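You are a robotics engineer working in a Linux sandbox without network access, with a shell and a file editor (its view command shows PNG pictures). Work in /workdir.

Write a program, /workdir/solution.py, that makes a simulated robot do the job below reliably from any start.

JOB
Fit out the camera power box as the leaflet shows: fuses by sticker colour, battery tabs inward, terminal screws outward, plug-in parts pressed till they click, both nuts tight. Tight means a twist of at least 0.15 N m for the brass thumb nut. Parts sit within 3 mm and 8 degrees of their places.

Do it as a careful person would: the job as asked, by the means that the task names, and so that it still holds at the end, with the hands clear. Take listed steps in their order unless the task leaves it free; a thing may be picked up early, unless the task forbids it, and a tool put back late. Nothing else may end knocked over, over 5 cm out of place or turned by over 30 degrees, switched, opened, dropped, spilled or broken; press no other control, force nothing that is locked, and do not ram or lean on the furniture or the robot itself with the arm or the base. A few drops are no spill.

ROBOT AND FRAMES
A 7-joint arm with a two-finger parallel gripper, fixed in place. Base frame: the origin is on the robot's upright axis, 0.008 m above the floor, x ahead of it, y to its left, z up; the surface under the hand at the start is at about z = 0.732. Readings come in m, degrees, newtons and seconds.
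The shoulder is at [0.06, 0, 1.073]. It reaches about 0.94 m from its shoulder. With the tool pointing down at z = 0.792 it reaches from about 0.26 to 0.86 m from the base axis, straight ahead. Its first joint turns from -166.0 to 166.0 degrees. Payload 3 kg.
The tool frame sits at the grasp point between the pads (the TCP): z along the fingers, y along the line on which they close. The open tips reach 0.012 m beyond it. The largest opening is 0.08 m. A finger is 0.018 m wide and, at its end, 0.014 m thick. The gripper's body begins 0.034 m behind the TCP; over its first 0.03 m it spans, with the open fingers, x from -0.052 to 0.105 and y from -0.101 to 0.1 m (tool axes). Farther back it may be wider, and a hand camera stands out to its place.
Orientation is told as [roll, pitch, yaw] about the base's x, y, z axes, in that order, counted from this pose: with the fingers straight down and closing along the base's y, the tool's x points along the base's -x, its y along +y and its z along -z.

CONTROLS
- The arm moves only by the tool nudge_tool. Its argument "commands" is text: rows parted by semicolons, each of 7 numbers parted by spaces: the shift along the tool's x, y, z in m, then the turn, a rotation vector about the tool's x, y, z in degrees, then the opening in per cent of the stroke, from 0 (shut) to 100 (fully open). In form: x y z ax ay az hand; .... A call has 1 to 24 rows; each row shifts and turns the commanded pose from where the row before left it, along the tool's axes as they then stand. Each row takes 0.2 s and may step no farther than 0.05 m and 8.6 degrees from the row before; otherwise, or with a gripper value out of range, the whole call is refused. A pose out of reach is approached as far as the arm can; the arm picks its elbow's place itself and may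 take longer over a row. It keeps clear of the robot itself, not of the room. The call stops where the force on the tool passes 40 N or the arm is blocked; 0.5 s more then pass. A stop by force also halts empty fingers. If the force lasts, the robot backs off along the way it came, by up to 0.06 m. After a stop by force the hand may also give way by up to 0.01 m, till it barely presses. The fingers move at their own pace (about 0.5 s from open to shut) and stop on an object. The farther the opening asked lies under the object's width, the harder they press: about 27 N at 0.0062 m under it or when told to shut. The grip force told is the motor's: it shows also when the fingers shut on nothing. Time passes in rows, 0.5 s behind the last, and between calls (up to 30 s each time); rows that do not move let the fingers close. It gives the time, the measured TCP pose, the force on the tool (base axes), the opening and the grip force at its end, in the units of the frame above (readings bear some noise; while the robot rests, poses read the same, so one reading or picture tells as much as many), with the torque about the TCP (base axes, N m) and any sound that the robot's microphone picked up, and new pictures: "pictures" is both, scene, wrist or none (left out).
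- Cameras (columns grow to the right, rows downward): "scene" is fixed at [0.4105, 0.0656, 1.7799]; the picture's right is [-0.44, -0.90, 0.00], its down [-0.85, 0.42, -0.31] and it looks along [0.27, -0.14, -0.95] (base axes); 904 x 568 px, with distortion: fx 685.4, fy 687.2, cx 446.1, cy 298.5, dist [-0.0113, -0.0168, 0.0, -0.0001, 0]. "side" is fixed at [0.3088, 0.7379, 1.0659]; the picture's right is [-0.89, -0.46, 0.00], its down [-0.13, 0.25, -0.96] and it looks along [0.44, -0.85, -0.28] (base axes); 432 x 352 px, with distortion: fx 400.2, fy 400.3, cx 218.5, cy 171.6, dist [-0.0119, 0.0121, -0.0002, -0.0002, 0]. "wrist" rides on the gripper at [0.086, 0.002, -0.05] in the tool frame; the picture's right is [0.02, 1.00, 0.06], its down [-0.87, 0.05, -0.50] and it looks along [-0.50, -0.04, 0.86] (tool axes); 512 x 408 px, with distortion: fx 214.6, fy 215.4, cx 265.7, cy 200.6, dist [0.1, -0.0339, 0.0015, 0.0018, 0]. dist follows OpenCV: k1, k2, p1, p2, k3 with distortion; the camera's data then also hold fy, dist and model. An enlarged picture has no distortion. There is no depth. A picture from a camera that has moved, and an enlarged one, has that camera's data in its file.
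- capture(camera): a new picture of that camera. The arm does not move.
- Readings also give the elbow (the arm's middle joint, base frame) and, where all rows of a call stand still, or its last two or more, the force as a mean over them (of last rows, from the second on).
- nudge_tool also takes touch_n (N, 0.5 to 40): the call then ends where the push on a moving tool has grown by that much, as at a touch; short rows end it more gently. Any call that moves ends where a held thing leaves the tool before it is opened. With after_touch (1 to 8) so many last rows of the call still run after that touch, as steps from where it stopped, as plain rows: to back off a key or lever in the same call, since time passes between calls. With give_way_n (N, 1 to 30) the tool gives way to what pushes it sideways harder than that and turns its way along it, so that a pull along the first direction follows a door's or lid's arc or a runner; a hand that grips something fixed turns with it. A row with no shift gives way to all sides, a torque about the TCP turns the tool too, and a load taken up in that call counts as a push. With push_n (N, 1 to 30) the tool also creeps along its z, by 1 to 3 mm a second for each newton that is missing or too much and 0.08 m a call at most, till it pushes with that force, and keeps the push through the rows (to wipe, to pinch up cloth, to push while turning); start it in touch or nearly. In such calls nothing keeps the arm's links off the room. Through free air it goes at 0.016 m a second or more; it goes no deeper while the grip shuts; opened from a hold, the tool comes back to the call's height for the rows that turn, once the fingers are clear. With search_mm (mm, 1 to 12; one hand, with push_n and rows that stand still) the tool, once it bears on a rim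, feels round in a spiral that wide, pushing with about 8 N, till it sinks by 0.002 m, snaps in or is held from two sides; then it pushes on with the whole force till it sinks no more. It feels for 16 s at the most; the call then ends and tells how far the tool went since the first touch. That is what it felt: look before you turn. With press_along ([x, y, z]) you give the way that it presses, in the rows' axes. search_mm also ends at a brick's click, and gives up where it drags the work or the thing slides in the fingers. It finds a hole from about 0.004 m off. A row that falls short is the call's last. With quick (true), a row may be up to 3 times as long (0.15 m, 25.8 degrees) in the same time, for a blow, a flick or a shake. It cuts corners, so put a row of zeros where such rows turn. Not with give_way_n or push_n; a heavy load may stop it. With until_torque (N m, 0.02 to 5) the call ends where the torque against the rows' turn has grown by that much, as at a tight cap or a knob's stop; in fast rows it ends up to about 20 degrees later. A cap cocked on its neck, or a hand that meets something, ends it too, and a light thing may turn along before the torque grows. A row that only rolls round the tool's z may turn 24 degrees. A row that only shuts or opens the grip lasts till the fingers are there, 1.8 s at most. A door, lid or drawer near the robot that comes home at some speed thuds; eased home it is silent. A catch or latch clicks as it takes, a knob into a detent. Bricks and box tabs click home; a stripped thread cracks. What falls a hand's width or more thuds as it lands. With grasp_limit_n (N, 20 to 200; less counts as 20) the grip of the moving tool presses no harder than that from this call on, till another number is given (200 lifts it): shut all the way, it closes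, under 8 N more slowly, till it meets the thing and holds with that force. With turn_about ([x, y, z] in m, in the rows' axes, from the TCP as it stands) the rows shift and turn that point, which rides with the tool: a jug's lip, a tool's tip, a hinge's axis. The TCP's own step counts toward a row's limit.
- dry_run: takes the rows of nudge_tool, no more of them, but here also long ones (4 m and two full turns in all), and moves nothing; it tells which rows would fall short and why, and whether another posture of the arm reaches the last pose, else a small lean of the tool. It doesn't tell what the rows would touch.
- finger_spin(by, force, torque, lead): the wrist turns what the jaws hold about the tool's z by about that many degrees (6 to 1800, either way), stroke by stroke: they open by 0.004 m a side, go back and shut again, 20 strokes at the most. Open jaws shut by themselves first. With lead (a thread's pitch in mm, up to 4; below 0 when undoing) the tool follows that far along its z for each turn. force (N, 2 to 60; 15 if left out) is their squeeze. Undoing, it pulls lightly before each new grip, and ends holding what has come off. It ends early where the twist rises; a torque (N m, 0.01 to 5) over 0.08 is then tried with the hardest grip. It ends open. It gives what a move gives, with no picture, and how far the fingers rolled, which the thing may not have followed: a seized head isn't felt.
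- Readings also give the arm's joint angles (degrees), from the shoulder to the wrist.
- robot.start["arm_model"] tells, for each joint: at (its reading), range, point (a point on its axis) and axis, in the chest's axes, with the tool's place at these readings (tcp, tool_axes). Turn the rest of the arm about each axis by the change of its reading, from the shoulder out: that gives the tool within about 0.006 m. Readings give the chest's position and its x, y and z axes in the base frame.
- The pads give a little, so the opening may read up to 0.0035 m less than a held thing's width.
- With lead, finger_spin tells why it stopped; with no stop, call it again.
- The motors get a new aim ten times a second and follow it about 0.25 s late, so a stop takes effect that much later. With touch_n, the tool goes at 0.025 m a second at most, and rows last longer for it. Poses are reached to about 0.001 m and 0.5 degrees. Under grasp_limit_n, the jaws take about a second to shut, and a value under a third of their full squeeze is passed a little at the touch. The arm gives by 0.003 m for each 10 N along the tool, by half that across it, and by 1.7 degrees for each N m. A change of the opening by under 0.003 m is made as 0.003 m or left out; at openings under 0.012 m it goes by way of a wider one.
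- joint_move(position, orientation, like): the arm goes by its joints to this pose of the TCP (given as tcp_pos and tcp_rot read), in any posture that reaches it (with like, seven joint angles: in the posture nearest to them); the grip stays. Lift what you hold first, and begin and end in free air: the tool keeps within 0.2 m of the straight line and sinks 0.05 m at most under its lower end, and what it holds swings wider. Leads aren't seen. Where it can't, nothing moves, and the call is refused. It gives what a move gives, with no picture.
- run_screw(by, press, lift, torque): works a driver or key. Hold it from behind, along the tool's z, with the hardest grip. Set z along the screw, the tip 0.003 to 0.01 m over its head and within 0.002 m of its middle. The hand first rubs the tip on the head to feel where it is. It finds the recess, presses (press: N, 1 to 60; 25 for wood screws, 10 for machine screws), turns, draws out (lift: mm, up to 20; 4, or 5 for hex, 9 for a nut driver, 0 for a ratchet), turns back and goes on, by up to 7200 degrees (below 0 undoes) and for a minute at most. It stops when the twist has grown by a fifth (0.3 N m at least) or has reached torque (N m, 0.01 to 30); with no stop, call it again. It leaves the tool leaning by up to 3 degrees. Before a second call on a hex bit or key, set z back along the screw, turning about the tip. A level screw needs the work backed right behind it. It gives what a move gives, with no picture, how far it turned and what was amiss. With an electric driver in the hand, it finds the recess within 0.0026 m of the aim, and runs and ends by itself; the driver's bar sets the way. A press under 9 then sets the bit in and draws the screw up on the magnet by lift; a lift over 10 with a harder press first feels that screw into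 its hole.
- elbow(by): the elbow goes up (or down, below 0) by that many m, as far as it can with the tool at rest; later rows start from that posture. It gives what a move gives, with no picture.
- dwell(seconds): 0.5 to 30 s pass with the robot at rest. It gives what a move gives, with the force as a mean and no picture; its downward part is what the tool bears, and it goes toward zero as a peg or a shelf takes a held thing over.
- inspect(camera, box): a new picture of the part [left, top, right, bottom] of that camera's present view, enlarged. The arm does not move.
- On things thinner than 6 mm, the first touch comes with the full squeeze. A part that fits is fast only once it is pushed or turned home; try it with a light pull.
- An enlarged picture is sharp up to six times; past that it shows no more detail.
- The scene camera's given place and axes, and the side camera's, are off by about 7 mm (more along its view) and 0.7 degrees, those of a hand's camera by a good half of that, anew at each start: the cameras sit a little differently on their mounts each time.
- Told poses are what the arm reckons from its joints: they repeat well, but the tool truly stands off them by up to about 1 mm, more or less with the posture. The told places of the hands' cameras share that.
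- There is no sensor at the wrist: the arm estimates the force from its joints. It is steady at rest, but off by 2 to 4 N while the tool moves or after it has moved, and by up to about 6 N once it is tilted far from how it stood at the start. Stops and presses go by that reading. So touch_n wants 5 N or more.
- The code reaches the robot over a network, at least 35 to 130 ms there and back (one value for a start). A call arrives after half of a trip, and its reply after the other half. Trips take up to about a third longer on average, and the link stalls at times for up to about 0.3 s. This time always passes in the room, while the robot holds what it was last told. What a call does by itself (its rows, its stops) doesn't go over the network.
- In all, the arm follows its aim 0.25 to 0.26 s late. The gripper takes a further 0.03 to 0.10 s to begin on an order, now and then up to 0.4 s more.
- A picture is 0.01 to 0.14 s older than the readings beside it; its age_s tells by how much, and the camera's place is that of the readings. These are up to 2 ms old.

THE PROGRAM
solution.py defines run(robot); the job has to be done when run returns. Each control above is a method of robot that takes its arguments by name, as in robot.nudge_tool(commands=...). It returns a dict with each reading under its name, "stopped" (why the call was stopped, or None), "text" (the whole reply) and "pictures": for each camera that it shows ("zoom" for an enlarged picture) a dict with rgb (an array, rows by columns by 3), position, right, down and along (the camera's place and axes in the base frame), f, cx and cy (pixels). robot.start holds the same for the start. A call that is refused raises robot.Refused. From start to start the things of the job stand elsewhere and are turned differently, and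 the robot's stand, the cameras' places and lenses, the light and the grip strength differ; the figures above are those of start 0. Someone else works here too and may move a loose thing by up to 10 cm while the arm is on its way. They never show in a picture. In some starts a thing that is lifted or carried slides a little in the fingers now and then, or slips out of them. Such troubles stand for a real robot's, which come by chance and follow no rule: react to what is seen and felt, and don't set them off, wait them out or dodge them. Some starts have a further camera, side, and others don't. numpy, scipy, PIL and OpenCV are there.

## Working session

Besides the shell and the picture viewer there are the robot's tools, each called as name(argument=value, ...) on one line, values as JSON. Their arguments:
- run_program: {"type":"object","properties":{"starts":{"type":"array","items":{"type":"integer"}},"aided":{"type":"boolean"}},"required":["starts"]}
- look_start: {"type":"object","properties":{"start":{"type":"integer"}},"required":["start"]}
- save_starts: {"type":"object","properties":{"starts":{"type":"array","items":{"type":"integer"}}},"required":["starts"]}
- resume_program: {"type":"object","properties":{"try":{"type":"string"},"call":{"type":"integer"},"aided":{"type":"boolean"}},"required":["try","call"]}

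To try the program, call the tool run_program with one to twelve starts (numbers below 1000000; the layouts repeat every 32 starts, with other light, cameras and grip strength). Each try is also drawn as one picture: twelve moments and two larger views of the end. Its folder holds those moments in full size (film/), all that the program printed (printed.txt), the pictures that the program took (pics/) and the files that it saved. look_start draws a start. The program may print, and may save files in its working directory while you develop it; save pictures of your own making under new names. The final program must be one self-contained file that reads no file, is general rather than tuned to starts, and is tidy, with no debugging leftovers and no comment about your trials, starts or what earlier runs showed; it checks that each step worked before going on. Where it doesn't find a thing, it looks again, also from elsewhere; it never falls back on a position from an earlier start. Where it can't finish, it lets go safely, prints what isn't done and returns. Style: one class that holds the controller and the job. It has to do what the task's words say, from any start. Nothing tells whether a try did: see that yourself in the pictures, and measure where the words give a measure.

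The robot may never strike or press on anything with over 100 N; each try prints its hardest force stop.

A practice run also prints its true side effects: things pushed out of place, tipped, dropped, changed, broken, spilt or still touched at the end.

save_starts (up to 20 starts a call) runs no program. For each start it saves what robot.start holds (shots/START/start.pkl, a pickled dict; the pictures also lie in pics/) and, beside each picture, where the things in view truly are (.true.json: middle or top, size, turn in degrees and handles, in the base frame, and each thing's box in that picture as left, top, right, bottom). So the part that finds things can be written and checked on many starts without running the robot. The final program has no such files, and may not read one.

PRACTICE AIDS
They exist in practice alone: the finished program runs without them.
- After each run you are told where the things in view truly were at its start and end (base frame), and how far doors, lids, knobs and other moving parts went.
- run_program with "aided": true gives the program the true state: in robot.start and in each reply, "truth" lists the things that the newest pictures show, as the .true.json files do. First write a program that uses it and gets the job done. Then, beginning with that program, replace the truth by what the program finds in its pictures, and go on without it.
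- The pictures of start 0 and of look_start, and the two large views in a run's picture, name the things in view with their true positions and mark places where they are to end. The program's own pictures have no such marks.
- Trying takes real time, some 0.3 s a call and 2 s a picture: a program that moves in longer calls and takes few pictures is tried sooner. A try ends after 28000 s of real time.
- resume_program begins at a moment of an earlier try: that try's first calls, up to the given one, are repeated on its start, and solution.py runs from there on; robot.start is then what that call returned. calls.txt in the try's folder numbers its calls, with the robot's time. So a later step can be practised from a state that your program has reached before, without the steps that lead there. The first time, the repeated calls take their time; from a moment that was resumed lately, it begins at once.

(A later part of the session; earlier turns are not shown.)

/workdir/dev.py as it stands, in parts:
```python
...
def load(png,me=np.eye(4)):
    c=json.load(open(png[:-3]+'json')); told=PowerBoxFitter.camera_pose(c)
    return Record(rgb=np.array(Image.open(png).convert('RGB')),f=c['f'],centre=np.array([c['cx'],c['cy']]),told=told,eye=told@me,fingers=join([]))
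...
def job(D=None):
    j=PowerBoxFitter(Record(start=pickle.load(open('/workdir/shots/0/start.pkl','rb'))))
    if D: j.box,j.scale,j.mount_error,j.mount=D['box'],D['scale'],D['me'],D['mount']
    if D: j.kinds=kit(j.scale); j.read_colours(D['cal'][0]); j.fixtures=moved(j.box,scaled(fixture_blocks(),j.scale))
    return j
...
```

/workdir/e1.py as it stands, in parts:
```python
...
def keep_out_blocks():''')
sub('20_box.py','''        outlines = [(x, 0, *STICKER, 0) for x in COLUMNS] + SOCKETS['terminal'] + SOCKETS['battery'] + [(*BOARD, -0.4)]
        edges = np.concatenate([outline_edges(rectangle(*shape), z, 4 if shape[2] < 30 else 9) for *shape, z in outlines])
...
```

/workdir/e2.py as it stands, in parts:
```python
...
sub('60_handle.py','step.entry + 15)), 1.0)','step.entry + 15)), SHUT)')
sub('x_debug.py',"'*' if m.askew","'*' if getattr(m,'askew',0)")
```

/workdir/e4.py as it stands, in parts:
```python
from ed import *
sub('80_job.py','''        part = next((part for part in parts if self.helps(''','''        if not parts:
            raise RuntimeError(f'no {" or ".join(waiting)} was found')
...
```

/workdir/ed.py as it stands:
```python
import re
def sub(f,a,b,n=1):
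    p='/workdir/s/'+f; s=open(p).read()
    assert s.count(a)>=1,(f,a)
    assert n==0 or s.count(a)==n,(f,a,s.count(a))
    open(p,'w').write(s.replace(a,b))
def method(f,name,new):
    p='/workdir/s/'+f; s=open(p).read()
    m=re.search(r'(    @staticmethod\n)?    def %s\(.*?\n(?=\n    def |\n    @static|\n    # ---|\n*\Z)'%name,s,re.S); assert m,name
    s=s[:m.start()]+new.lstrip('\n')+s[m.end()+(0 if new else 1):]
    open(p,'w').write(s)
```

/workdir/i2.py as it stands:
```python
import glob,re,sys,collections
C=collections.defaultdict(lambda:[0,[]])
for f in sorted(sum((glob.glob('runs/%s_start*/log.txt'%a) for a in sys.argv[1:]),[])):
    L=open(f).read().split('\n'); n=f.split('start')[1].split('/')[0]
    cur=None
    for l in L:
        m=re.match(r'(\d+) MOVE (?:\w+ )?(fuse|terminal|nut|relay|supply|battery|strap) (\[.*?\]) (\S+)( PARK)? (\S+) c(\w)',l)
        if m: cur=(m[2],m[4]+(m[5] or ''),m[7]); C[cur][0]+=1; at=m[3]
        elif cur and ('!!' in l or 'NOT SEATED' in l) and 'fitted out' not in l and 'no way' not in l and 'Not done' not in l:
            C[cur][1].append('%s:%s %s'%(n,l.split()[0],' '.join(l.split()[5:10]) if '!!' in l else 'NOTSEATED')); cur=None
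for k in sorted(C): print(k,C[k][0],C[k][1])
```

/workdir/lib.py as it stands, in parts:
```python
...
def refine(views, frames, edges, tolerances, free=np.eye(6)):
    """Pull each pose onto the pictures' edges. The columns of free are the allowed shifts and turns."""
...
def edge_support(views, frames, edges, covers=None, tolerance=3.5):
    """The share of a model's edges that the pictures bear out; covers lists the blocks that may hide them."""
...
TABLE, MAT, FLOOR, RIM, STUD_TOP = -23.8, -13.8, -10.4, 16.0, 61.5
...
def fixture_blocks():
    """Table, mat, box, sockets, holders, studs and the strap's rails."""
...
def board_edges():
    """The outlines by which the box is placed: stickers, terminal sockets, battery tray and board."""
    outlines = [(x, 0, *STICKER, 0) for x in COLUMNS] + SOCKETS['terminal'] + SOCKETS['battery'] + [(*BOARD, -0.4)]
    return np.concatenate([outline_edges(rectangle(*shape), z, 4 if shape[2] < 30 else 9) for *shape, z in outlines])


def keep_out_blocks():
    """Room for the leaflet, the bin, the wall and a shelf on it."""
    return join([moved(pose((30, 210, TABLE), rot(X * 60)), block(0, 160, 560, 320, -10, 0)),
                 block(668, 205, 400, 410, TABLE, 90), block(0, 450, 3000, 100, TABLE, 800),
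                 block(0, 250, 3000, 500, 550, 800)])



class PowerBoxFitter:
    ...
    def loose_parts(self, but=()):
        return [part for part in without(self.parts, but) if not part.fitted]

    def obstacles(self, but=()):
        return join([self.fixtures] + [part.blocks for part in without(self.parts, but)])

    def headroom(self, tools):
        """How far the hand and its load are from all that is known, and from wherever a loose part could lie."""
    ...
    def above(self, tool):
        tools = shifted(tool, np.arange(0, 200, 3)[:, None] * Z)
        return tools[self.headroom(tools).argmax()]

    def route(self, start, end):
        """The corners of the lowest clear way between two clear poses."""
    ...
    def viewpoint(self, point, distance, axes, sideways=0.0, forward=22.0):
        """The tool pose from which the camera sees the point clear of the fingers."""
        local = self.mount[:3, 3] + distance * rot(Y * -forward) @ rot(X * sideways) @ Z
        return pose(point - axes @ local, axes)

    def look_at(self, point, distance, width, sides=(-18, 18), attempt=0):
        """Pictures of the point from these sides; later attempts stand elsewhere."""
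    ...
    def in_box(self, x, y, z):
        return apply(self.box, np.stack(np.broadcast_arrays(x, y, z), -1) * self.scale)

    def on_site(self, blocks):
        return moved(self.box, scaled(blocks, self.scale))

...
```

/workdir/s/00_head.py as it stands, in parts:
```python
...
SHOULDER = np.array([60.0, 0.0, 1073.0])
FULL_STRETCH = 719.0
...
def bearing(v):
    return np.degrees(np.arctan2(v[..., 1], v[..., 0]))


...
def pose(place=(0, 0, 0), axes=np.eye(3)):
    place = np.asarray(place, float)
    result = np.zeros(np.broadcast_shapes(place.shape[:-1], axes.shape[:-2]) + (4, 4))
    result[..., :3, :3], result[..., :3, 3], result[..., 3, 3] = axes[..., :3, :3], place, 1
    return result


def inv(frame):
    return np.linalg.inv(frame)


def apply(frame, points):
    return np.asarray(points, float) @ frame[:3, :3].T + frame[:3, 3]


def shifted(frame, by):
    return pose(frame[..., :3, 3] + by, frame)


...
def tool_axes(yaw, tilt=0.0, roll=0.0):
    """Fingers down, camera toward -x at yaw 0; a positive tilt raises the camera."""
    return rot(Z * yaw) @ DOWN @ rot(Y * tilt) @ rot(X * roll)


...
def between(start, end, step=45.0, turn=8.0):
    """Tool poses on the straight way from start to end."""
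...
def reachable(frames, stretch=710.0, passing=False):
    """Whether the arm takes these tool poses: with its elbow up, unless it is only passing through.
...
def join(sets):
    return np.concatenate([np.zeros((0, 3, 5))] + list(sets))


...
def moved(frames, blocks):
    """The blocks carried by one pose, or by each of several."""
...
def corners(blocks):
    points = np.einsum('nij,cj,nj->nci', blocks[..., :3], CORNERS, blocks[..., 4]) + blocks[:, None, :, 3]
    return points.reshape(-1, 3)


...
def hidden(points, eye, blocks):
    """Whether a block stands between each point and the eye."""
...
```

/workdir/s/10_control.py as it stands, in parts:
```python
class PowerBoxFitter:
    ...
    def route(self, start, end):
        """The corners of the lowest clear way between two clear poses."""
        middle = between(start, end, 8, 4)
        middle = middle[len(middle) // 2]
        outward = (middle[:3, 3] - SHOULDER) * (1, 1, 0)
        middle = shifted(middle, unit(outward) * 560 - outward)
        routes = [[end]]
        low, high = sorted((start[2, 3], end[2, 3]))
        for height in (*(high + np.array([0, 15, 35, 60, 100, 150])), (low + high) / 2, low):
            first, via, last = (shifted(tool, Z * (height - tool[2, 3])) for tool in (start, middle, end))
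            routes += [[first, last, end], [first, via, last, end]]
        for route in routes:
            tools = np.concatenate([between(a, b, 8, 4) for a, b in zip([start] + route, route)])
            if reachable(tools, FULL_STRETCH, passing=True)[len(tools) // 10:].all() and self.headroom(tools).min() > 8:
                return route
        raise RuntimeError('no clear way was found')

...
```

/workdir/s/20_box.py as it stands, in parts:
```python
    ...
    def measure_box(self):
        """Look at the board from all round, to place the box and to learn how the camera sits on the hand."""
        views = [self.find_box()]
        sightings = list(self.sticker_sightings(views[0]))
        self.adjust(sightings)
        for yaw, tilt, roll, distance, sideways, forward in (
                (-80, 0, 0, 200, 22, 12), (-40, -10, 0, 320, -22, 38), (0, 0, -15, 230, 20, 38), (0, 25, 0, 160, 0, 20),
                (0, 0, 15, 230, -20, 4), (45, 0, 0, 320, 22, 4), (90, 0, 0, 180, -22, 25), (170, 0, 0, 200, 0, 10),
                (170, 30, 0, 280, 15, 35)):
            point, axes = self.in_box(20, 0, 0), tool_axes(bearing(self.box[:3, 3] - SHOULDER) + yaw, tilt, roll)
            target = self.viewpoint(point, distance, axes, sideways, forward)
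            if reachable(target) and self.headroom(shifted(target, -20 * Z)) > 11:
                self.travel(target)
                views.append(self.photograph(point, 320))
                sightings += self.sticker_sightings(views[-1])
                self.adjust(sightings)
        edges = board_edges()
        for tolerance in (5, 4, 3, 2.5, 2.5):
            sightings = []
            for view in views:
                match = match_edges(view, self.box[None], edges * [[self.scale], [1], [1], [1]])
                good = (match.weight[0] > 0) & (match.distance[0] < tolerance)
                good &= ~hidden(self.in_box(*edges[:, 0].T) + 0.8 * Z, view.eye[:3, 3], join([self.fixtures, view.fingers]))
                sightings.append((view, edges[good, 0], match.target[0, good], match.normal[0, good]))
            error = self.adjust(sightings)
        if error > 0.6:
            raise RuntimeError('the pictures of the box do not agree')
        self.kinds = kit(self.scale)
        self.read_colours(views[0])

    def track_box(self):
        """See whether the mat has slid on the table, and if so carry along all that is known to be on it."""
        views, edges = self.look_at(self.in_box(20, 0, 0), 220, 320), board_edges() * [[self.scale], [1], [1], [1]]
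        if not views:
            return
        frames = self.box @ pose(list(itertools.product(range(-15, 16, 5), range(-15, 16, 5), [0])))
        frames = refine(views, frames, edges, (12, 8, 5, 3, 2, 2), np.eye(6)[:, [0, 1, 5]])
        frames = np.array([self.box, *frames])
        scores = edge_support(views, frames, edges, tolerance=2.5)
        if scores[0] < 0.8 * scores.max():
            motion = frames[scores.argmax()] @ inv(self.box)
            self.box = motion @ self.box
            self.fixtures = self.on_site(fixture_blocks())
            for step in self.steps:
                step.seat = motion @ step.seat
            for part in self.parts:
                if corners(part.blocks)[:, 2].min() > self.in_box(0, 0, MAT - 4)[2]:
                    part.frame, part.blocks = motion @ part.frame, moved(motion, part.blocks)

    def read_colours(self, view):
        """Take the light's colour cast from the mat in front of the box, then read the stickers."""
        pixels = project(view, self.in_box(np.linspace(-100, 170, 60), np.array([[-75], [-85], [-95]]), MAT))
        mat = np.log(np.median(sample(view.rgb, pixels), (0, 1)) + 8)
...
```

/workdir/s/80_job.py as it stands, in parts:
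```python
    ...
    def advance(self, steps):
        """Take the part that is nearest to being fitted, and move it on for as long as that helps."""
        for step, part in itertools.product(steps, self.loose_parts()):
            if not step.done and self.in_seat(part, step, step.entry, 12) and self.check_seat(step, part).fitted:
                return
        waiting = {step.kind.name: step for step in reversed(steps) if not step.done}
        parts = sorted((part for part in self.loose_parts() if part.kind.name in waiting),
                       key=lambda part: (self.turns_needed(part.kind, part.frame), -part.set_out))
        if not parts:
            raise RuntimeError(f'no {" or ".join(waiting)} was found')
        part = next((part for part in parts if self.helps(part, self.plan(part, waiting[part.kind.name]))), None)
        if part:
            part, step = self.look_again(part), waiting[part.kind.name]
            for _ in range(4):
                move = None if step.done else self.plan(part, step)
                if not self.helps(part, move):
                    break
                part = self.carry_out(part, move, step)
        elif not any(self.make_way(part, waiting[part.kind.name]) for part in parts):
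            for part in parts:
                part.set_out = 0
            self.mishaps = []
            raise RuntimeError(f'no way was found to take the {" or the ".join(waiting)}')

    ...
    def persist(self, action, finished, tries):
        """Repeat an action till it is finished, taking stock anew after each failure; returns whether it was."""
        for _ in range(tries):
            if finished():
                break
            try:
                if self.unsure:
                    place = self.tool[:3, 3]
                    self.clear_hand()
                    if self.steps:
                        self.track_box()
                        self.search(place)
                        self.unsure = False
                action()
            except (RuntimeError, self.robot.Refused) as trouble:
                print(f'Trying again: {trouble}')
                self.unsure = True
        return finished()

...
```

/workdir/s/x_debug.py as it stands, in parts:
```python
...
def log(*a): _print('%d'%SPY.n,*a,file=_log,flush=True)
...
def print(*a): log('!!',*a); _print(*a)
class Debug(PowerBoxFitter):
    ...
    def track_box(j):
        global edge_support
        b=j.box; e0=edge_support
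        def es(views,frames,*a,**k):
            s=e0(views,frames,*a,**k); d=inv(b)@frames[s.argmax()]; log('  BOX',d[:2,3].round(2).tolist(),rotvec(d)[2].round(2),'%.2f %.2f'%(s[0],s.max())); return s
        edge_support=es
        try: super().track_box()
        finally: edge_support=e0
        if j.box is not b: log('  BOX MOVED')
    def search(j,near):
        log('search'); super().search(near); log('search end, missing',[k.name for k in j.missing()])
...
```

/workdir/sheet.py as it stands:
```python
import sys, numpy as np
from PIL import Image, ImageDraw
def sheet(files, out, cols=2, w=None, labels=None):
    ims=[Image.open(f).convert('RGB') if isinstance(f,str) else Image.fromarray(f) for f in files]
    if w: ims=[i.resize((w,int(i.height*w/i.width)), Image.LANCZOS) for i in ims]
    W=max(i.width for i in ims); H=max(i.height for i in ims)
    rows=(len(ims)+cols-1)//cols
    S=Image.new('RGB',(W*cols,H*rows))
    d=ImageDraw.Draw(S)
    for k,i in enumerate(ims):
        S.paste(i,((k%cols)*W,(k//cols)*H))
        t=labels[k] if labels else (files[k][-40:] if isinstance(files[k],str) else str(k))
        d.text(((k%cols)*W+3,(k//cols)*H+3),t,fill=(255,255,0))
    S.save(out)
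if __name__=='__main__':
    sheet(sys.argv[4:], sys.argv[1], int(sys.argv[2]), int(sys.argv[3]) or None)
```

run_program(starts=[32,33,38,39,40,43,44,47])

```text
start 32: the program ran to its end; ended at 1919 s after 885 calls; force stops 0; side effects: none; picture: runs/035_start32/film.png
truly, at the start (base frame, m): stand-by battery middle [0.741, -0.416, 0.766], turned 170.0 degrees; battery strap middle [0.628, -0.403, 0.753], turned 87.0 degrees; orange fuse middle [0.733, 0.228, 0.744], turned -131.0 degrees; terminal block middle [0.54, 0.314, 0.739], turned 101.0 degrees; purple fuse middle [0.777, 0.293, 0.741], turned 87.0 degrees; terminal block middle [0.508, 0.102, 0.739], turned 22.0 degrees; red fuse middle [0.668, 0.18, 0.744], turned 140.0 degrees; terminal block middle [0.65, 0.278, 0.749], turned 37.0 degrees; red fuse middle [0.685, 0.082, 0.752], turned -94.0 degrees; terminal block middle [0.575, 0.277, 0.749], turned -84.0 degrees; orange fuse middle [0.737, 0.262, 0.744], turned 152.0 degrees; terminal block middle [0.648, 0.097, 0.749], turned 129.0 degrees; purple fuse middle [0.732, 0.185, 0.744], turned 154.0 degrees; terminal block middle [0.59, 0.212, 0.749], turned 50.0 degrees; relay middle [0.685, -0.301, 0.755], turned 40.0 degrees; supply module middle [0.821, 0.094, 0.756], turned 173.0 degrees
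truly, at the end (base frame, m): stand-by battery middle [0.738, -0.185, 0.77], turned -93.0 degrees; battery strap middle [0.739, -0.185, 0.799], turned 86.0 degrees; orange fuse middle [0.671, -0.121, 0.767], turned -93.0 degrees; terminal block middle [0.628, -0.119, 0.767], turned -93.0 degrees; purple fuse middle [0.668, -0.154, 0.768], turned -93.0 degrees; terminal block middle [0.634, -0.02, 0.767], turned -94.0 degrees; red fuse middle [0.673, -0.089, 0.767], turned 86.0 degrees; terminal block middle [0.632, -0.053, 0.767], turned -93.0 degrees; red fuse middle [0.675, -0.056, 0.767], turned -93.0 degrees; terminal block middle [0.626, -0.152, 0.767], turned -93.0 degrees; orange fuse middle [0.679, 0.01, 0.767], turned -93.0 degrees; terminal block middle [0.636, 0.012, 0.767], turned -94.0 degrees; purple fuse middle [0.676, -0.023, 0.767], turned -93.0 degrees; terminal block middle [0.63, -0.086, 0.767], turned -94.0 degrees; relay middle [0.642, -0.217, 0.768], turned -4.0 degrees; supply module middle [0.748, -0.03, 0.76], turned 87.0 degrees
Trying again: the terminal slipped out of the fingers
The power box is fitted out.

start 33: the program ran to its end; ended at 48 s after 37 calls; force stops 0; side effects: none; picture: runs/035_start33/film.png
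truly, at the start (base frame, m): stand-by battery middle [0.758, 0.395, 0.783], turned 81.0 degrees; battery strap middle [0.657, 0.307, 0.769], turned 114.0 degrees; orange fuse middle [0.238, 0.795, 0.76], turned -145.0 degrees; terminal block middle [0.214, 0.584, 0.765], turned -5.0 degrees; purple fuse middle [0.152, 0.817, 0.751], turned 107.0 degrees; terminal block middle [0.251, 0.672, 0.765], turned -128.0 degrees; red fuse middle [0.3, 0.685, 0.769], turned -44.0 degrees; terminal block middle [0.179, 0.56, 0.756], turned -57.0 degrees; red fuse middle [0.324, 0.661, 0.769], turned -44.0 degrees; terminal block middle [0.271, 0.629, 0.765], turned 90.0 degrees; orange fuse middle [0.29, 0.66, 0.76], turned 66.0 degrees; terminal block middle [0.115, 0.794, 0.756], turned -105.0 degrees; purple fuse middle [0.199, 0.752, 0.76], turned -163.0 degrees; terminal block middle [0.111, 0.621, 0.756], turned -155.0 degrees; relay middle [0.541, 0.327, 0.771], turned -112.0 degrees; supply module middle [0.335, 0.825, 0.772], turned -35.0 degrees
truly, at the end (base frame, m): stand-by battery middle [0.758, 0.395, 0.783], turned 81.0 degrees; battery strap middle [0.657, 0.307, 0.769], turned 114.0 degrees; orange fuse middle [0.238, 0.795, 0.76], turned -145.0 degrees; terminal block middle [0.214, 0.584, 0.765], turned -5.0 degrees; purple fuse middle [0.152, 0.817, 0.751], turned 107.0 degrees; terminal block middle [0.251, 0.672, 0.765], turned -128.0 degrees; red fuse middle [0.3, 0.685, 0.769], turned -44.0 degrees; terminal block middle [0.179, 0.56, 0.756], turned -57.0 degrees; red fuse middle [0.324, 0.661, 0.769], turned -44.0 degrees; terminal block middle [0.271, 0.629, 0.765], turned 90.0 degrees; orange fuse middle [0.29, 0.66, 0.76], turned 66.0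 degrees; terminal block middle [0.115, 0.794, 0.756], turned -105.0 degrees; purple fuse middle [0.199, 0.752, 0.76], turned -163.0 degrees; terminal block middle [0.111, 0.621, 0.756], turned -155.0 degrees; relay middle [0.541, 0.327, 0.771], turned -112.0 degrees; supply module middle [0.335, 0.825, 0.772], turned -35.0 degrees
Trying again: no clear way was found
Trying again: no clear way was found
Trying again: no clear way was found
Not done: the whole job, as the box could not be made out.

start 38: the program ran to its end; ended at 1997 s after 924 calls; force stops 0; side effects: none; picture: runs/035_start38/film.png
truly, at the start (base frame, m): stand-by battery middle [0.707, -0.345, 0.776], turned 16.0 degrees; battery strap middle [0.616, -0.369, 0.763], turned 95.0 degrees; orange fuse middle [0.745, 0.245, 0.753], turned 17.0 degrees; terminal block middle [0.52, 0.216, 0.748], turned 29.0 degrees; purple fuse middle [0.785, 0.323, 0.743], turned 169.0 degrees; terminal block middle [0.622, 0.124, 0.758], turned 141.0 degrees; red fuse middle [0.678, 0.177, 0.753], turned -125.0 degrees; terminal block middle [0.538, 0.32, 0.748], turned -119.0 degrees; red fuse middle [0.72, 0.18, 0.753], turned 19.0 degrees; terminal block middle [0.567, 0.153, 0.758], turned -48.0 degrees; orange fuse middle [0.704, 0.139, 0.753], turned -82.0 degrees; terminal block middle [0.659, 0.332, 0.749], turned 51.0 degrees; purple fuse middle [0.708, 0.321, 0.743], turned 122.0 degrees; terminal block middle [0.495, 0.127, 0.748], turned -125.0 degrees; relay middle [0.536, -0.318, 0.765], turned -22.0 degrees; supply module middle [0.794, 0.163, 0.765], turned -51.0 degrees
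truly, at the end (base frame, m): stand-by battery middle [0.719, -0.184, 0.78], turned -97.0 degrees; battery strap middle [0.719, -0.183, 0.809], turned 84.0 degrees; orange fuse middle [0.654, -0.117, 0.777], turned -96.0 degrees; terminal block middle [0.608, -0.146, 0.777], turned -96.0 degrees; purple fuse middle [0.664, -0.018, 0.777], turned -96.0 degrees; terminal block middle [0.625, 0.019, 0.777], turned -96.0 degrees; red fuse middle [0.658, -0.084, 0.777], turned -96.0 degrees; terminal block middle [0.611, -0.113, 0.777], turned -96.0 degrees; red fuse middle [0.661, -0.051, 0.777], turned -96.0 degrees; terminal block middle [0.621, -0.014, 0.777], turned -96.0 degrees; orange fuse middle [0.668, 0.015, 0.777], turned -96.0 degrees; terminal block middle [0.615, -0.08, 0.777], turned -96.0 degrees; purple fuse middle [0.65, -0.15, 0.777], turned -96.0 degrees; terminal block middle [0.618, -0.047, 0.777], turned -96.0 degrees; relay middle [0.621, -0.213, 0.778], turned -6.0 degrees; supply module middle [0.736, -0.029, 0.769], turned -96.0 degrees
The power box is fitted out.

start 39: the program ran to its end; ended at 2435 s after 1180 calls; force stops 0; side effects: none; picture: runs/035_start39/film.png
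truly, at the start (base frame, m): stand-by battery middle [0.79, -0.388, 0.778], turned 123.0 degrees; battery strap middle [0.683, -0.368, 0.764], turned -83.0 degrees; orange fuse middle [0.661, 0.247, 0.755], turned 116.0 degrees; terminal block middle [0.595, 0.094, 0.76], turned 82.0 degrees; purple fuse middle [0.677, 0.278, 0.755], turned -138.0 degrees; terminal block middle [0.563, 0.263, 0.76], turned 171.0 degrees; red fuse middle [0.694, 0.155, 0.755], turned 168.0 degrees; terminal block middle [0.574, 0.31, 0.76], turned 24.0 degrees; red fuse middle [0.639, 0.114, 0.763], turned -83.0 degrees; terminal block middle [0.483, 0.306, 0.76], turned 75.0 degrees; orange fuse middle [0.63, 0.187, 0.763], turned -83.0 degrees; terminal block middle [0.52, 0.113, 0.76], turned 66.0 degrees; purple fuse middle [0.634, 0.28, 0.755], turned -160.0 degrees; terminal block middle [0.47, 0.202, 0.75], turned -73.0 degrees; relay middle [0.569, -0.271, 0.766], turned 52.0 degrees; supply module middle [0.754, 0.21, 0.767], turned -17.0 degrees
truly, at the end (base frame, m): stand-by battery middle [0.743, -0.144, 0.782], turned -83.0 degrees; battery strap middle [0.743, -0.144, 0.811], turned -83.0 degrees; orange fuse middle [0.662, -0.093, 0.779], turned -83.0 degrees; terminal block middle [0.623, -0.132, 0.779], turned -83.0 degrees; purple fuse middle [0.65, 0.007, 0.779], turned -83.0 degrees; terminal block middle [0.602, 0.035, 0.779], turned -83.0 degrees; red fuse middle [0.658, -0.06, 0.779], turned -83.0 degrees; terminal block middle [0.619, -0.098, 0.779], turned -83.0 degrees; red fuse middle [0.654, -0.026, 0.779], turned -83.0 degrees; terminal block middle [0.606, 0.002, 0.779], turned -83.0 degrees; orange fuse middle [0.645, 0.04, 0.779], turned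 -83.0 degrees; terminal block middle [0.615, -0.065, 0.779], turned -83.0 degrees; purple fuse middle [0.666, -0.126, 0.779], turned 97.0 degrees; terminal block middle [0.611, -0.032, 0.779], turned -83.0 degrees; relay middle [0.651, -0.195, 0.78], turned 97.0 degrees; supply module middle [0.722, 0.013, 0.772], turned -83.0 degrees
Trying again: the nut slipped out of the fingers
Trying again: the nut slipped out of the fingers
Trying again: the fingers did not take the nut
Trying again: the nut slipped out of the fingers
Trying again: the purple fuse slipped out of the fingers
Trying again: the fuse did not go into the holder
Trying again: the terminal slipped out of the fingers
Trying again: the terminal slipped out of the fingers
Trying again: the terminal slipped out of the fingers
The power box is fitted out.

start 40: the program ran to its end; ended at 1791 s after 842 calls; force stops 0; side effects: none; picture: runs/035_start40/film.png
truly, at the start (base frame, m): stand-by battery middle [0.763, -0.338, 0.778], turned -134.0 degrees; battery strap middle [0.689, -0.361, 0.764], turned 105.0 degrees; orange fuse middle [0.675, 0.242, 0.764], turned 92.0 degrees; terminal block middle [0.546, 0.207, 0.76], turned 60.0 degrees; purple fuse middle [0.655, 0.336, 0.755], turned -28.0 degrees; terminal block middle [0.509, 0.349, 0.75], turned 81.0 degrees; red fuse middle [0.677, 0.173, 0.762], turned 91.0 degrees; terminal block middle [0.559, 0.124, 0.76], turned 64.0 degrees; red fuse middle [0.664, 0.106, 0.755], turned 134.0 degrees; terminal block middle [0.564, 0.33, 0.76], turned -77.0 degrees; orange fuse middle [0.704, 0.245, 0.755], turned -180.0 degrees; terminal block middle [0.624, 0.295, 0.76], turned -65.0 degrees; purple fuse middle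 [0.697, 0.329, 0.755], turned -138.0 degrees; terminal block middle [0.629, 0.151, 0.76], turned 91.0 degrees; relay middle [0.619, -0.282, 0.766], turned -64.0 degrees; supply module middle [0.811, 0.211, 0.767], turned 4.0 degrees
truly, at the end (base frame, m): stand-by battery middle [0.766, -0.139, 0.782], turned -87.0 degrees; battery strap middle [0.766, -0.14, 0.812], turned 93.0 degrees; orange fuse middle [0.683, 0.053, 0.779], turned 93.0 degrees; terminal block middle [0.645, -0.085, 0.779], turned -87.0 degrees; purple fuse middle [0.69, -0.116, 0.779], turned -87.0 degrees; terminal block middle [0.646, -0.118, 0.779], turned -87.0 degrees; red fuse middle [0.685, -0.015, 0.779], turned 92.0 degrees; terminal block middle [0.64, 0.017, 0.779], turned -88.0 degrees; red fuse middle [0.687, -0.049, 0.779], turned -87.0 degrees; terminal block middle [0.643, -0.051, 0.779], turned -88.0 degrees; orange fuse middle [0.689, -0.083, 0.779], turned -87.0 degrees; terminal block middle [0.642, -0.017, 0.779], turned -88.0 degrees; purple fuse middle [0.684, 0.019, 0.779], turned -87.0 degrees; terminal block middle [0.639, 0.051, 0.779], turned -87.0 degrees; relay middle [0.67, -0.184, 0.78], turned -87.0 degrees; supply module middle [0.758, 0.02, 0.771], turned -87.0 degrees
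Trying again: the fingers did not take the terminal
The power box is fitted out.

start 43: the program ran to its end; ended at 1847 s after 846 calls; force stops 0; side effects: none; picture: runs/035_start43/film.png
truly, at the start (base frame, m): stand-by battery middle [0.742, -0.318, 0.771], turned 37.0 degrees; battery strap middle [0.666, -0.331, 0.757], turned 104.0 degrees; orange fuse middle [0.601, 0.258, 0.756], turned -84.0 degrees; terminal block middle [0.476, 0.331, 0.753], turned 26.0 degrees; purple fuse middle [0.642, 0.288, 0.748], turned 166.0 degrees; terminal block middle [0.557, 0.204, 0.753], turned 87.0 degrees; red fuse middle [0.592, 0.203, 0.748], turned -104.0 degrees; terminal block middle [0.551, 0.268, 0.753], turned 15.0 degrees; red fuse middle [0.613, 0.149, 0.756], turned -84.0 degrees; terminal block middle [0.543, 0.338, 0.753], turned 162.0 degrees; orange fuse middle [0.605, 0.222, 0.756], turned -84.0 degrees; terminal block middle [0.425, 0.241, 0.743], turned -105.0 degrees; purple fuse middle [0.629, 0.347, 0.748], turned -23.0 degrees; terminal block middle [0.464, 0.365, 0.743], turned 24.0 degrees; relay middle [0.575, -0.299, 0.759], turned 129.0 degrees; supply module middle [0.756, 0.253, 0.76], turned 75.0 degrees
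truly, at the end (base frame, m): stand-by battery middle [0.713, -0.111, 0.775], turned -84.0 degrees; battery strap middle [0.714, -0.111, 0.804], turned 96.0 degrees; orange fuse middle [0.619, 0.075, 0.772], turned -84.0 degrees; terminal block middle [0.583, 0.003, 0.772], turned -83.0 degrees; purple fuse middle [0.637, -0.092, 0.772], turned 96.0 degrees; terminal block middle [0.586, -0.03, 0.772], turned -84.0 degrees; red fuse middle [0.63, -0.025, 0.772], turned -84.0 degrees; terminal block middle [0.579, 0.037, 0.772], turned -84.0 degrees; red fuse middle [0.626, 0.008, 0.772], turned -84.0 degrees; terminal block middle [0.575, 0.07, 0.772], turned -84.0 degrees; orange fuse middle [0.633, -0.059, 0.772], turned -84.0 degrees; terminal block middle [0.59, -0.064, 0.772], turned -84.0 degrees; purple fuse middle [0.622, 0.042, 0.772], turned -83.0 degrees; terminal block middle [0.594, -0.097, 0.772], turned -84.0 degrees; relay middle [0.621, -0.161, 0.773], turned -174.0 degrees; supply module middle [0.695, 0.046, 0.764], turned 97.0 degrees
Trying again: the supply slipped out of the fingers
Trying again: the terminal slipped out of the fingers
The power box is fitted out.

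start 44: the program ran to its end; ended at 1739 s after 740 calls; force stops 0; side effects: none; picture: runs/035_start44/film.png
truly, at the start (base frame, m): stand-by battery middle [0.726, -0.437, 0.777], turned -107.0 degrees; battery strap middle [0.659, -0.421, 0.763], turned -90.0 degrees; orange fuse middle [0.669, 0.179, 0.762], turned -90.0 degrees; terminal block middle [0.566, 0.21, 0.758], turned 164.0 degrees; purple fuse middle [0.651, 0.267, 0.753], turned -108.0 degrees; terminal block middle [0.535, 0.141, 0.758], turned 84.0 degrees; red fuse middle [0.67, 0.106, 0.762], turned -90.0 degrees; terminal block middle [0.643, 0.148, 0.758], turned -19.0 degrees; red fuse middle [0.67, 0.069, 0.762], turned -90.0 degrees; terminal block middle [0.546, 0.106, 0.758], turned 116.0 degrees; orange fuse middle [0.711, 0.216, 0.753], turned 150.0 degrees; terminal block middle [0.5, 0.175, 0.748], turned 69.0 degrees; purple fuse middle [0.703, 0.114, 0.753], turned -111.0 degrees; terminal block middle [0.605, 0.276, 0.758], turned 42.0 degrees; relay middle [0.617, -0.333, 0.765], turned -74.0 degrees; supply module middle [0.784, 0.154, 0.766], turned -2.0 degrees
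truly, at the end (base frame, m): stand-by battery middle [0.744, -0.203, 0.78], turned -90.0 degrees; battery strap middle [0.744, -0.204, 0.81], turned -90.0 degrees; orange fuse middle [0.669, -0.006, 0.778], turned -89.0 degrees; terminal block middle [0.625, -0.108, 0.777], turned -90.0 degrees; purple fuse middle [0.669, -0.176, 0.778], turned -89.0 degrees; terminal block middle [0.625, -0.142, 0.777], turned -89.0 degrees; red fuse middle [0.669, -0.108, 0.778], turned -90.0 degrees; terminal block middle [0.625, -0.006, 0.777], turned -89.0 degrees; red fuse middle [0.669, -0.074, 0.778], turned -90.0 degrees; terminal block middle [0.625, -0.04, 0.777], turned -90.0 degrees; orange fuse middle [0.669, -0.142, 0.778], turned 91.0 degrees; terminal block middle [0.625, -0.176, 0.777], turned -90.0 degrees; purple fuse middle [0.669, -0.04, 0.778], turned -90.0 degrees; terminal block middle [0.625, -0.074, 0.777], turned -90.0 degrees; relay middle [0.647, -0.243, 0.779], turned -89.0 degrees; supply module middle [0.743, -0.043, 0.77], turned -90.0 degrees
The power box is fitted out.

start 47: the program ran to its end; ended at 1978 s after 958 calls; force stops 0; side effects: none; picture: runs/035_start47/film.png
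truly, at the start (base frame, m): stand-by battery middle [0.733, -0.259, 0.777], turned 160.0 degrees; battery strap middle [0.655, -0.268, 0.763], turned 86.0 degrees; orange fuse middle [0.634, 0.31, 0.762], turned -88.0 degrees; terminal block middle [0.528, 0.272, 0.759], turned -51.0 degrees; purple fuse middle [0.65, 0.363, 0.754], turned 1.0 degrees; terminal block middle [0.511, 0.372, 0.759], turned -178.0 degrees; red fuse middle [0.636, 0.397, 0.754], turned 94.0 degrees; terminal block middle [0.576, 0.371, 0.759], turned 65.0 degrees; red fuse middle [0.638, 0.202, 0.762], turned -88.0 degrees; terminal block middle [0.547, 0.425, 0.749], turned 45.0 degrees; orange fuse middle [0.635, 0.274, 0.762], turned -88.0 degrees; terminal block middle [0.587, 0.302, 0.759], turned 103.0 degrees; purple fuse middle [0.669, 0.255, 0.754], turned 30.0 degrees; terminal block middle [0.517, 0.231, 0.759], turned 173.0 degrees; relay middle [0.592, -0.189, 0.765], turned 179.0 degrees; supply module middle [0.787, 0.267, 0.766], turned 168.0 degrees
truly, at the end (base frame, m): stand-by battery middle [0.718, -0.059, 0.781], turned -88.0 degrees; battery strap middle [0.718, -0.058, 0.809], turned 92.0 degrees; orange fuse middle [0.644, -0.003, 0.778], turned -88.0 degrees; terminal block middle [0.598, 0.094, 0.777], turned -87.0 degrees; purple fuse middle [0.641, 0.096, 0.778], turned -88.0 degrees; terminal block middle [0.603, -0.037, 0.777], turned -88.0 degrees; red fuse middle [0.644, 0.03, 0.778], turned -88.0 degrees; terminal block middle [0.602, -0.004, 0.777], turned -88.0 degrees; red fuse middle [0.642, 0.063, 0.778], turned -88.0 degrees; terminal block middle [0.601, 0.029, 0.777], turned -88.0 degrees; orange fuse middle [0.64, 0.129, 0.778],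 turned -88.0 degrees; terminal block middle [0.597, 0.127, 0.777], turned -88.0 degrees; purple fuse middle [0.646, -0.035, 0.778], turned -88.0 degrees; terminal block middle [0.6, 0.062, 0.777], turned -88.0 degrees; relay middle [0.626, -0.101, 0.779], turned 3.0 degrees; supply module middle [0.712, 0.096, 0.77], turned 92.0 degrees
Trying again: the nut did not go in
Trying again: the relay did not go in
Trying again: the fingers did not take the purple fuse
Trying again: the red fuse slipped out of the fingers
The power box is fitted out.
```

```bash
cd /workdir; cat runs/035_start33/log.txt; cut -c1-140 runs/035_start33/calls.txt | head -16; for n in 39 47 40; do echo == $n; grep -B4 '!!' runs/035_start$n/log.txt | grep -v '^--' | cut -c1-150 | head -42; done
```

```text
12 !! Trying again: no clear way was found
24 !! Trying again: no clear way was found
36 !! Trying again: no clear way was found
37 !! Not done: the whole job, as the box could not be made out.
37 END done 0 scale 0.940 sim 48 real 47 cpu 2
1 2.0 s nudge_tool
2 2.1 s inspect
3 4.5 s nudge_tool
4 4.6 s inspect
5 7.7 s nudge_tool
6 7.8 s inspect
7 10.2 s nudge_tool
8 10.3 s inspect
9 12.8 s nudge_tool
10 12.9 s inspect
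11 15.0 s nudge_tool
12 15.1 s inspect
13 17.4 s nudge_tool
14 17.5 s inspect
15 19.5 s nudge_tool
16 19.6 s inspect
== 39
213   DONE strap [-0.6  0.9 -0.5] 0.0
217   study [431. -67.  -4.] nut 0.75 up [-0.0, -0.0, 1.0] moved [0.1 0.2 0.1] 13
217 MOVE nut [431. -67.  -4.] seat t-0/r-0>t0/r-0 cx o8,8 [51. 95. 60.] t=357
223     >> stopped in row 4: the held thing left the tool; the commanded pose is now the measured one
223 !! Trying again: the nut slipped out of the fingers
245 search end, missing []
249   study [307. -43.  -4.] nut 0.76 up [0.0, -0.0, 1.0] moved [-0.3 -0.1 -0.5] 2
249 MOVE nut [307. -43.  -4.] seat t-0/r0>t0/r0 cx o8,8 [51. 95. 60.] t=406
255     >> stopped in row 10: the held thing left the tool; the commanded pose is now the measured one
255 !! Trying again: the nut slipped out of the fingers
277 search end, missing []
282   study [431. -66.  -4.] nut 0.79 up [0.0, 0.0, 1.0] moved [ 0.1  0.1 -0.4] 1
282 MOVE nut [431. -66.  -4.] seat t0/r0>t-0/r0 cx o9,9 [51. 95. 60.] t=458
286   gap 0.0 for 23.5 short [-0.1 -0.3  0.5] [-0.9 -2.   1.3]
286 !! Trying again: the fingers did not take the nut
337   DONE nut [-0.4  0.2  1.5] 8.2
341   study [208. -16.  -2.] nut 0.48 up [-1.0, 0.0, 0.0] moved [-0.   0.2  0.1] 4
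341 MOVE nut [208. -15.  -2.] table t-0/r0>t0/r0 cy o8,8 [ 300. -240.  -12.] t=677
347     >> stopped in row 4: the held thing left the tool; the commanded pose is now the measured one
347 !! Trying again: the nut slipped out of the fingers
664   DONE purple fuse [-0.2 -0.1  0.5] 0.1
668   study [-328.   41.  -12.] purple fuse 0.72 up [-0.0, -1.0, -0.0] moved [0.2 0.1 0.1] 0
668 MOVE purple fuse [-328.   42.  -12.] table t-8/r0>t-8/r-0 cx o8,8 [ 240. -180.  -21.] t=1468
674     >> stopped in row 21: the held thing left the tool; the commanded pose is now the measured one
674 !! Trying again: the purple fuse slipped out of the fingers
698 search end, missing []
702   study [ 261. -181.  -21.] purple fuse 0.76 up [-0.0, -1.0, -0.0] moved [-0.  -0.  -0.1] 5
702 MOVE purple fuse [ 261. -181.  -22.] holder t50/r0>t-32/r0 cx o8,8 [-272.   24.    0.] t=1522
734   feel_in False calls 27 [ 0.5 -0.2  2.7] [-1.1 -2.9  1.3]
734 !! Trying again: the fuse did not go into the holder
809 MOVE terminal [-144.  -20.   -7.] table t8/r-0>t8/r0 cz o8,8 [ 240. -180.  -17.] t=1709
824   study [ 240. -180.  -16.] terminal 0.94 up [0.0, 1.0, -0.0] moved [-1.   0.9 -1.1] 0
824 MOVE terminal [ 239. -179.  -17.] table t55/r0>t-35/r-0 cx o8,8 [ 240. -180.   -9.] t=1738
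830     >> stopped in row 22: the held thing left the tool; the commanded pose is now the measured one
830 !! Trying again: the terminal slipped out of the fingers
858 MOVE terminal [-171.  -93.   -7.] table t0/r-0>t0/r0 cx o9,9 [ 120. -180.  -17.] t=1794
872   study [ 121. -179.  -16.] terminal 0.93 up [-0.0, 1.0, -0.0] moved [-0.7 -0.2 -0.2] 0
872 MOVE terminal [ 120. -180.  -17.] table t55/r-0>t-35/r-0 cx o8,8 [ 120. -180.   -9.] t=1822
878     >> stopped in row 6: the held thing left the tool; the commanded pose is now the measured one
878 !! Trying again: the terminal slipped out of the fingers
898 search end, missing []
902   study [-361.  -17.   -7.] terminal 0.79 up [-0.0, 1.0, 0.0] moved [-0.4  0.1 -0. ] 0
== 47
228   DONE nut [-0.1 -0.2  0.3] 4.6
232   study [ 463. -135.  -13.] nut 0.76 up [-0.0, 0.0, 1.0] moved [-0.  -0.5  0.3] 0
232 MOVE nut [ 463. -136.  -12.] seat t-0/r-0>t-0/r-0 cy o8,8 [173.  95.  60.] t=543
263   feel_in False calls 26 [-0.5  1.3  6.8] [ 0.1 -0.4  0.9]
263 !! Trying again: the nut did not go in
333     >> stopped in row 4: it sank and bears again, or is held from two sides; the commanded pose is now the measured one
339     >> the tool went since the first touch: [-0.0009, 0.0003, -0.0035]
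339     >> stopped in row 4: it sank and bears again, or is held from two sides; the commanded pose is now the measured one
339   plug_in False False calls 13 [-0.2 -2.1  2.3] [0.4 0.6 3.8]
339 !! Trying again: the relay did not go in
441   DONE orange fuse [-0.4  0.4  1.7] 0.1
445   study [-211.   56.  -11.] purple fuse 0.69 up [0.0, -1.0, 0.0] moved [-1.2 -0.7  0. ] 0
445 MOVE purple fuse [-212.   55.  -11.] table t-0/r0>t-0/r-0 cx o8,8 [ 390. -180.  -21.] t=1067
449   gap 0.0 for 18.3 short [-0.6 -0.1  0. ] [0.5 0.5 1.2]
449 !! Trying again: the fingers did not take the purple fuse
532   DONE purple fuse [0.3 0.  1.3] 0.1
536   study [-357.   30.  -12.] red fuse 0.75 up [0.0, 1.0, 0.0] moved [-0.8 -1.2 -0.4] 0
536 MOVE red fuse [-358.   29.  -12.] table t0/r-0>t-0/r0 cx o8,8 [ 390. -180.  -21.] t=1210
543     >> stopped in row 24: the held thing left the tool; the commanded pose is now the measured one
543 !! Trying again: the red fuse slipped out of the fingers
950     >> stopped in row 4: it sank and bears again, or is held from two sides; the commanded pose is now the measured one
950   plug_in True True calls 4 [-0.7  0.7  0.5] [0.5 1.4 4.1]
957   study [ 84. -22.  17.] terminal 0.83 up [0.0, 0.0, 1.0] moved [ 0.4 -0.8  0.6] 0
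957   DONE terminal [-0.3  0.   1.1] 0.1
958 !! The power box is fitted out.
== 40
732   DONE terminal [ 0.1 -0.7  0.6] 0.4
736   study [-386. -138.  -17.] terminal 0.86 up [1.0, 0.0, -0.0] moved [0.2 0.1 0.5] 0
736 MOVE terminal [-385. -137.  -17.] table t-0/r-0>t0/r0 cz o8,8 [ 240. -180.  -16.] t=1598
741   gap 0.0 for 22.6 short [ 0.5 -0.2 -0.2] [ 3.5 -0.8 -1.4]
741 !! Trying again: the fingers did not take the terminal
832     >> stopped in row 4: it sank and bears again, or is held from two sides; the commanded pose is now the measured one
832   plug_in True True calls 7 [ 0.1 -0.9  0.9] [ 2.6 -1.5  0.8]
841   study [ 85. -23.  17.] terminal 0.80 up [0.0, -0.0, 1.0] moved [ 0.1  0.  -0.5] 0
841   DONE terminal [ 0.1 -0.9  0.3] 0.3
842 !! The power box is fitted out.
```

```bash
cd /workdir && cat > p1.py <<'EOF'
from dev import *
D=pickle.load(open('runs/035_start33/0037_end.pkl','rb')); j=job()
j.box,j.scale,j.mount_error,j.mount=D['box'],D['scale'],D['me'],D['mount']
j.fixtures,j.keep_out=j.on_site(fixture_blocks()),j.on_site(keep_out_blocks())
print(j.box[:3,3],bearing(j.box[:3,0]))
prev=None
for yaw, tilt, roll, distance, sideways, forward in ((-80, 0, 0, 200, 22, 12), (-40, -10, 0, 320, -22, 38), (0, 0, -15, 230, 20, 38), (0, 25, 0, 160, 0, 20),(0, 0, 15, 230, -20, 4), (45, 0, 0, 320, 22, 4), (90, 0, 0, 180, -22, 25), (170, 0, 0, 200, 0, 10),(170, 30, 0, 280, 15, 35)):
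    point, axes = j.in_box(20, 0, 0), tool_axes(bearing(j.box[:3, 3] - SHOULDER) + yaw, tilt, roll)
    t = j.viewpoint(point, distance, axes, sideways, forward)
    ok=reachable(t) and j.headroom(shifted(t,-20*Z))>11
    print(yaw,t[:3,3],reachable(t),j.headroom(shifted(t,-20*Z)),j.headroom(t),j.above(t)[2,3])
    if ok:
        if prev is not None:
            try: j.route(prev,j.above(t))
            except RuntimeError as e: print(e)
        prev=t
EOF
python p1.py
```

```text
[416.36 539.85 771.46] -43.9680997416752
-80 [504.25 575.3  906.55] True 12.0 12.0 906.5477439727129
-40 [343.29 375.07 939.59] True 12.0 12.0 939.5908630440819
0 [368.85 512.49 911.39] True 12.0 12.0 911.3890186910592
0 [471.19 587.82 851.91] False -2.3909385012549507 8.054939178364616 857.9137873162798
0 [497.32 569.06 955.58] True 12.0 12.0 955.577784400952
45 [ 299.89  568.37 1021.14] True 12.0 7.431793240557525 1021.1393014310793
no clear way was found
90 [453.35 593.13 876.42] True 12.0 12.0 876.4197219495244
170 [392.99 489.06 922.12] True 12.0 12.0 922.1247620184296
170 [461.93 456.46 957.05] False 12.0 12.0 957.0469650524764
```

```bash
cd /workdir && cat > e5.py <<'EOF'
from ed import *
sub('20_box.py',"self.headroom(shifted(target, -20 * Z)) > 11","self.headroom(shifted(target, [-20 * Z, 5 * Z])).min() > 11")
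sub('10_control.py','''        for route in routes:
            tools = np.concatenate([between(a, b, 8, 4) for a, b in zip([start] + route, route)])
            if reachable(tools, FULL_STRETCH, passing=True)[len(tools) // 10:].all() and self.headroom(tools).min() > 8:
''','''        least = np.clip(self.headroom(np.array([start, end])).min() - 2, 2, 8)
        for route in routes:
            tools = np.concatenate([between(a, b, 8, 4) for a, b in zip([start] + route, route)])
            if reachable(tools, FULL_STRETCH, passing=True)[len(tools) // 10:].all() and self.headroom(tools).min() > least:
''')
sub('10_control.py',"routes += [[first, last, end], [first, via, last, end]]","routes += [[first, last, end], [first, via, last, end], [via, end]]")
EOF
python e5.py; ./mk; sed -n '/^263 /,/^400 /p' runs/035_start47/log.txt | grep -v '>>' | cut -c1-130 | head -30; python i2.py 035; grep -h BOX runs/035*/log.txt | cut -d' ' -f4- | tr '\n' ';'
```

```text
1753 solution.py
263   feel_in False calls 26 [-0.5  1.3  6.8] [ 0.1 -0.4  0.9]
263 !! Trying again: the nut did not go in
271   BOX [0.45, -0.71] -0.24 0.66 0.81
271 search
283 search end, missing []
287   study [ 389. -180.  -12.] nut 0.76 up [-0.0, 0.0, 1.0] moved [-0.1 -0.  -1.1] 1
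287 MOVE nut [ 389. -180.  -13.] seat t-0/r0>t0/r0 cx o8,8 [173.  95.  60.] t=627
299   feel_in True calls 7 [ 0.1 -1.1  1.4] [0.  1.2 2.9]
300     spin 900 ['900.0'] []
301     spin 900 ['900.0'] []
305   study [173.  95.  60.] nut 0.66 up [0.0, 0.0, 1.0] moved [ 0.5 -1.7  2.4] 3
311     spin 700 ['645.0'] ['stopped: the twist at the wrist rose to the torque asked for']
312     spin 70 ['70.0'] []
317   study [174.  94.  62.] nut 0.66 up [-0.0, -0.0, 1.0] moved [-0.3  0.  -2.1] 2
317   DONE nut [ 0.2 -1.7  0.3] 5.0
321   study [242. -41.   0.] relay 1.08 up [-0.0, 0.0, 1.0] moved [ 0.  -0.  -0.2] 0
321 MOVE relay [242. -42.   0.] seat t-0/r0>t0/r0 cx o8,8 [152.  -2.  14.] t=854
339   plug_in False False calls 13 [-0.2 -2.1  2.3] [0.4 0.6 3.8]
339 !! Trying again: the relay did not go in
347   BOX [0.61, -0.81] -0.31 0.60 0.77
347   BOX MOVED
347 search
359 search end, missing []
363   study [ 390. -176.  -10.] relay 1.05 up [0.0, -0.0, 1.0] moved [ 0.1 -0.4  1.2] 0
363 MOVE relay [ 390. -176.   -9.] seat t-0/r-0>t-0/r0 cy o8,8 [152.  -2.  14.] t=929
372   plug_in True True calls 4 [-1.1 -0.3  0.9] [ 3.9  0.3 -3.9]
378   study [151.  -2.  15.] relay 0.94 up [0.0, 0.0, 1.0] moved [-0.2 -0.1  0.2] 2
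378   DONE relay [-1.  -0.3  1. ] 1.1
382   study [-159.   24.    1.] red fuse 0.72 up [-0.0, -0.0, 1.0] moved [-0.8 -0.1 -0.5] 1
382 MOVE red fuse [-160.   24.    1.] seat t0/r-0>t0/r0 cy o8,8 [-17.  22.  16.] t=964
('battery', 'seat', 'y') 7 []
('fuse', 'drag', 'x') 3 []
('fuse', 'drag', 'z') 2 []
('fuse', 'holder', 'x') 29 ['39:734 fuse did not go into']
('fuse', 'seat', 'y') 42 []
('fuse', 'table', 'x') 20 ['39:674 purple fuse slipped out of', '47:449 fingers did not take the', '47:543 red fuse slipped out of']
('nut', 'seat', 'x') 15 ['39:223 nut slipped out of the', '39:255 nut slipped out of the', '39:286 fingers did not take the']
('nut', 'seat', 'y') 3 ['47:263 nut did not go in']
('nut', 'table', 'x') 1 []
('nut', 'table', 'y') 2 ['39:347 nut slipped out of the']
('relay', 'seat', 'x') 5 ['47:339 relay did not go in']
('relay', 'seat', 'y') 3 []
('strap', 'seat', 'y') 7 []
('supply', 'seat', 'y') 8 ['43:159 supply slipped out of the']
('supply', 'table', 'y') 1 []
('terminal', 'drag', 'x') 1 []
('terminal', 'seat', 'x') 42 []
('terminal', 'table', 'x') 57 ['39:830 terminal slipped out of the', '39:878 terminal slipped out of the', '39:908 terminal slipped out of the', '43:652 terminal slipped out of the']
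('terminal', 'table', 'y') 5 []
('terminal', 'table', 'z') 8 ['32:736 terminal slipped out of the', '40:741 fingers did not take the']
BOX [-0.23, 0.09] 0.01 0.80 0.81;BOX [-0.13, -0.17] 0.02 0.74 0.75;BOX [-0.14, -0.16] 0.01 0.74 0.75;BOX [0.05, -0.19] 0.02 0.65 0.66;BOX [0.1, -0.12] 0.04 0.83 0.83;BOX [0.28, -0.4] -0.05 0.73 0.77;BOX [0.13, -0.08] 0.01 0.83 0.83;BOX [-0.19, -0.23] 0.07 0.76 0.78;BOX [-0.12, -0.27] 0.05 0.76 0.78;BOX [-0.04, -0.4] 0.1 0.75 0.79;BOX [-0.21, -0.39] 0.08 0.71 0.74;BOX [-0.07, -0.5] 0.04 0.72 0.78;BOX [-0.04, -0.4] 0.03 0.73 0.77;BOX [-0.28, -0.19] 0.03 0.75 0.77;BOX [-0.2, -0.28] 0.05 0.74 0.77;BOX [-0.24, -0.07] 0.03 0.77 0.77;BOX [0.4, 0.09] 0.01 0.78 0.81;BOX [0.27, -0.4] -0.17 0.71 0.76;BOX [0.51, -0.28] -0.16 0.57 0.62;BOX [0.02, 0.01] -0.01 0.83 0.83;BOX [0.16, 0.03] 0.01 0.82 0.83;BOX [-0.01, -0.12] -0.05 0.77 0.77;BOX [-0.07, 0.07] -0.04 0.72 0.72;BOX [-0.02, 0.11] 0.0 0.81 0.81;BOX [0.1, -0.08] 0.04 0.83 0.83;BOX [0.45, -0.71] -0.24 0.66 0.81;BOX [0.61, -0.81] -0.31 0.60 0.77;BOX MOVED;BOX [-0.25, 0.18] 0.01 0.77 0.78;BOX [-0.18, 0.14] 0.0 0.77 0.78;BOX [-0.1, 0.55] 0.03 0.61 0.67;
```

```bash
cd /workdir && cat > e6.py <<'EOF'
from ed import *
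method('20_box.py','track_box','''
    def track_box(self):
        """See how far the mat has slid on the table, and carry along all that is known to be on it."""
        views, edges = self.look_at(self.in_box(20, 0, 0), 220, 320), board_edges() * [[self.scale], [1], [1], [1]]
        for view in views:
            covers = join([self.obstacles(), view.fingers])
            edges = edges[~hidden(apply(self.box, edges[:, 0]) + 0.8 * Z, view.eye[:3, 3], covers)]
        if not views:
            return
        frames = self.box @ pose(list(itertools.product(range(-15, 16, 5), range(-15, 16, 5), [0])))
        frames = refine(views, frames, edges, (12, 8, 5, 3, 2, 2), np.eye(6)[:, [0, 1, 5]])
        scores = edge_support(views, frames, edges, tolerance=2.5)
        if scores.max() > 0.5:
            motion = frames[scores.argmax()] @ inv(self.box)
            self.box = motion @ self.box
            self.fixtures = self.on_site(fixture_blocks())
            for step in self.steps:
                step.seat = motion @ step.seat
            for part in self.parts:
                if corners(part.blocks)[:, 2].min() > self.in_box(0, 0, MAT - 4)[2]:
                    part.frame, part.blocks = motion @ part.frame, moved(motion, part.blocks)
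''')
sub('80_job.py','''        for step, part in itertools.product(steps, self.loose_parts()):
''','''        self.track_box()
        for step, part in itertools.product(steps, self.loose_parts()):
''')
sub('x_debug.py',"'%.2f %.2f'%(s[0],s.max())","'%.2f'%s.max()")
sub('x_debug.py',"        if j.box is not b: log('  BOX MOVED')\n","")
EOF
python e6.py; ./mk
```

```text
1755 solution.py
```

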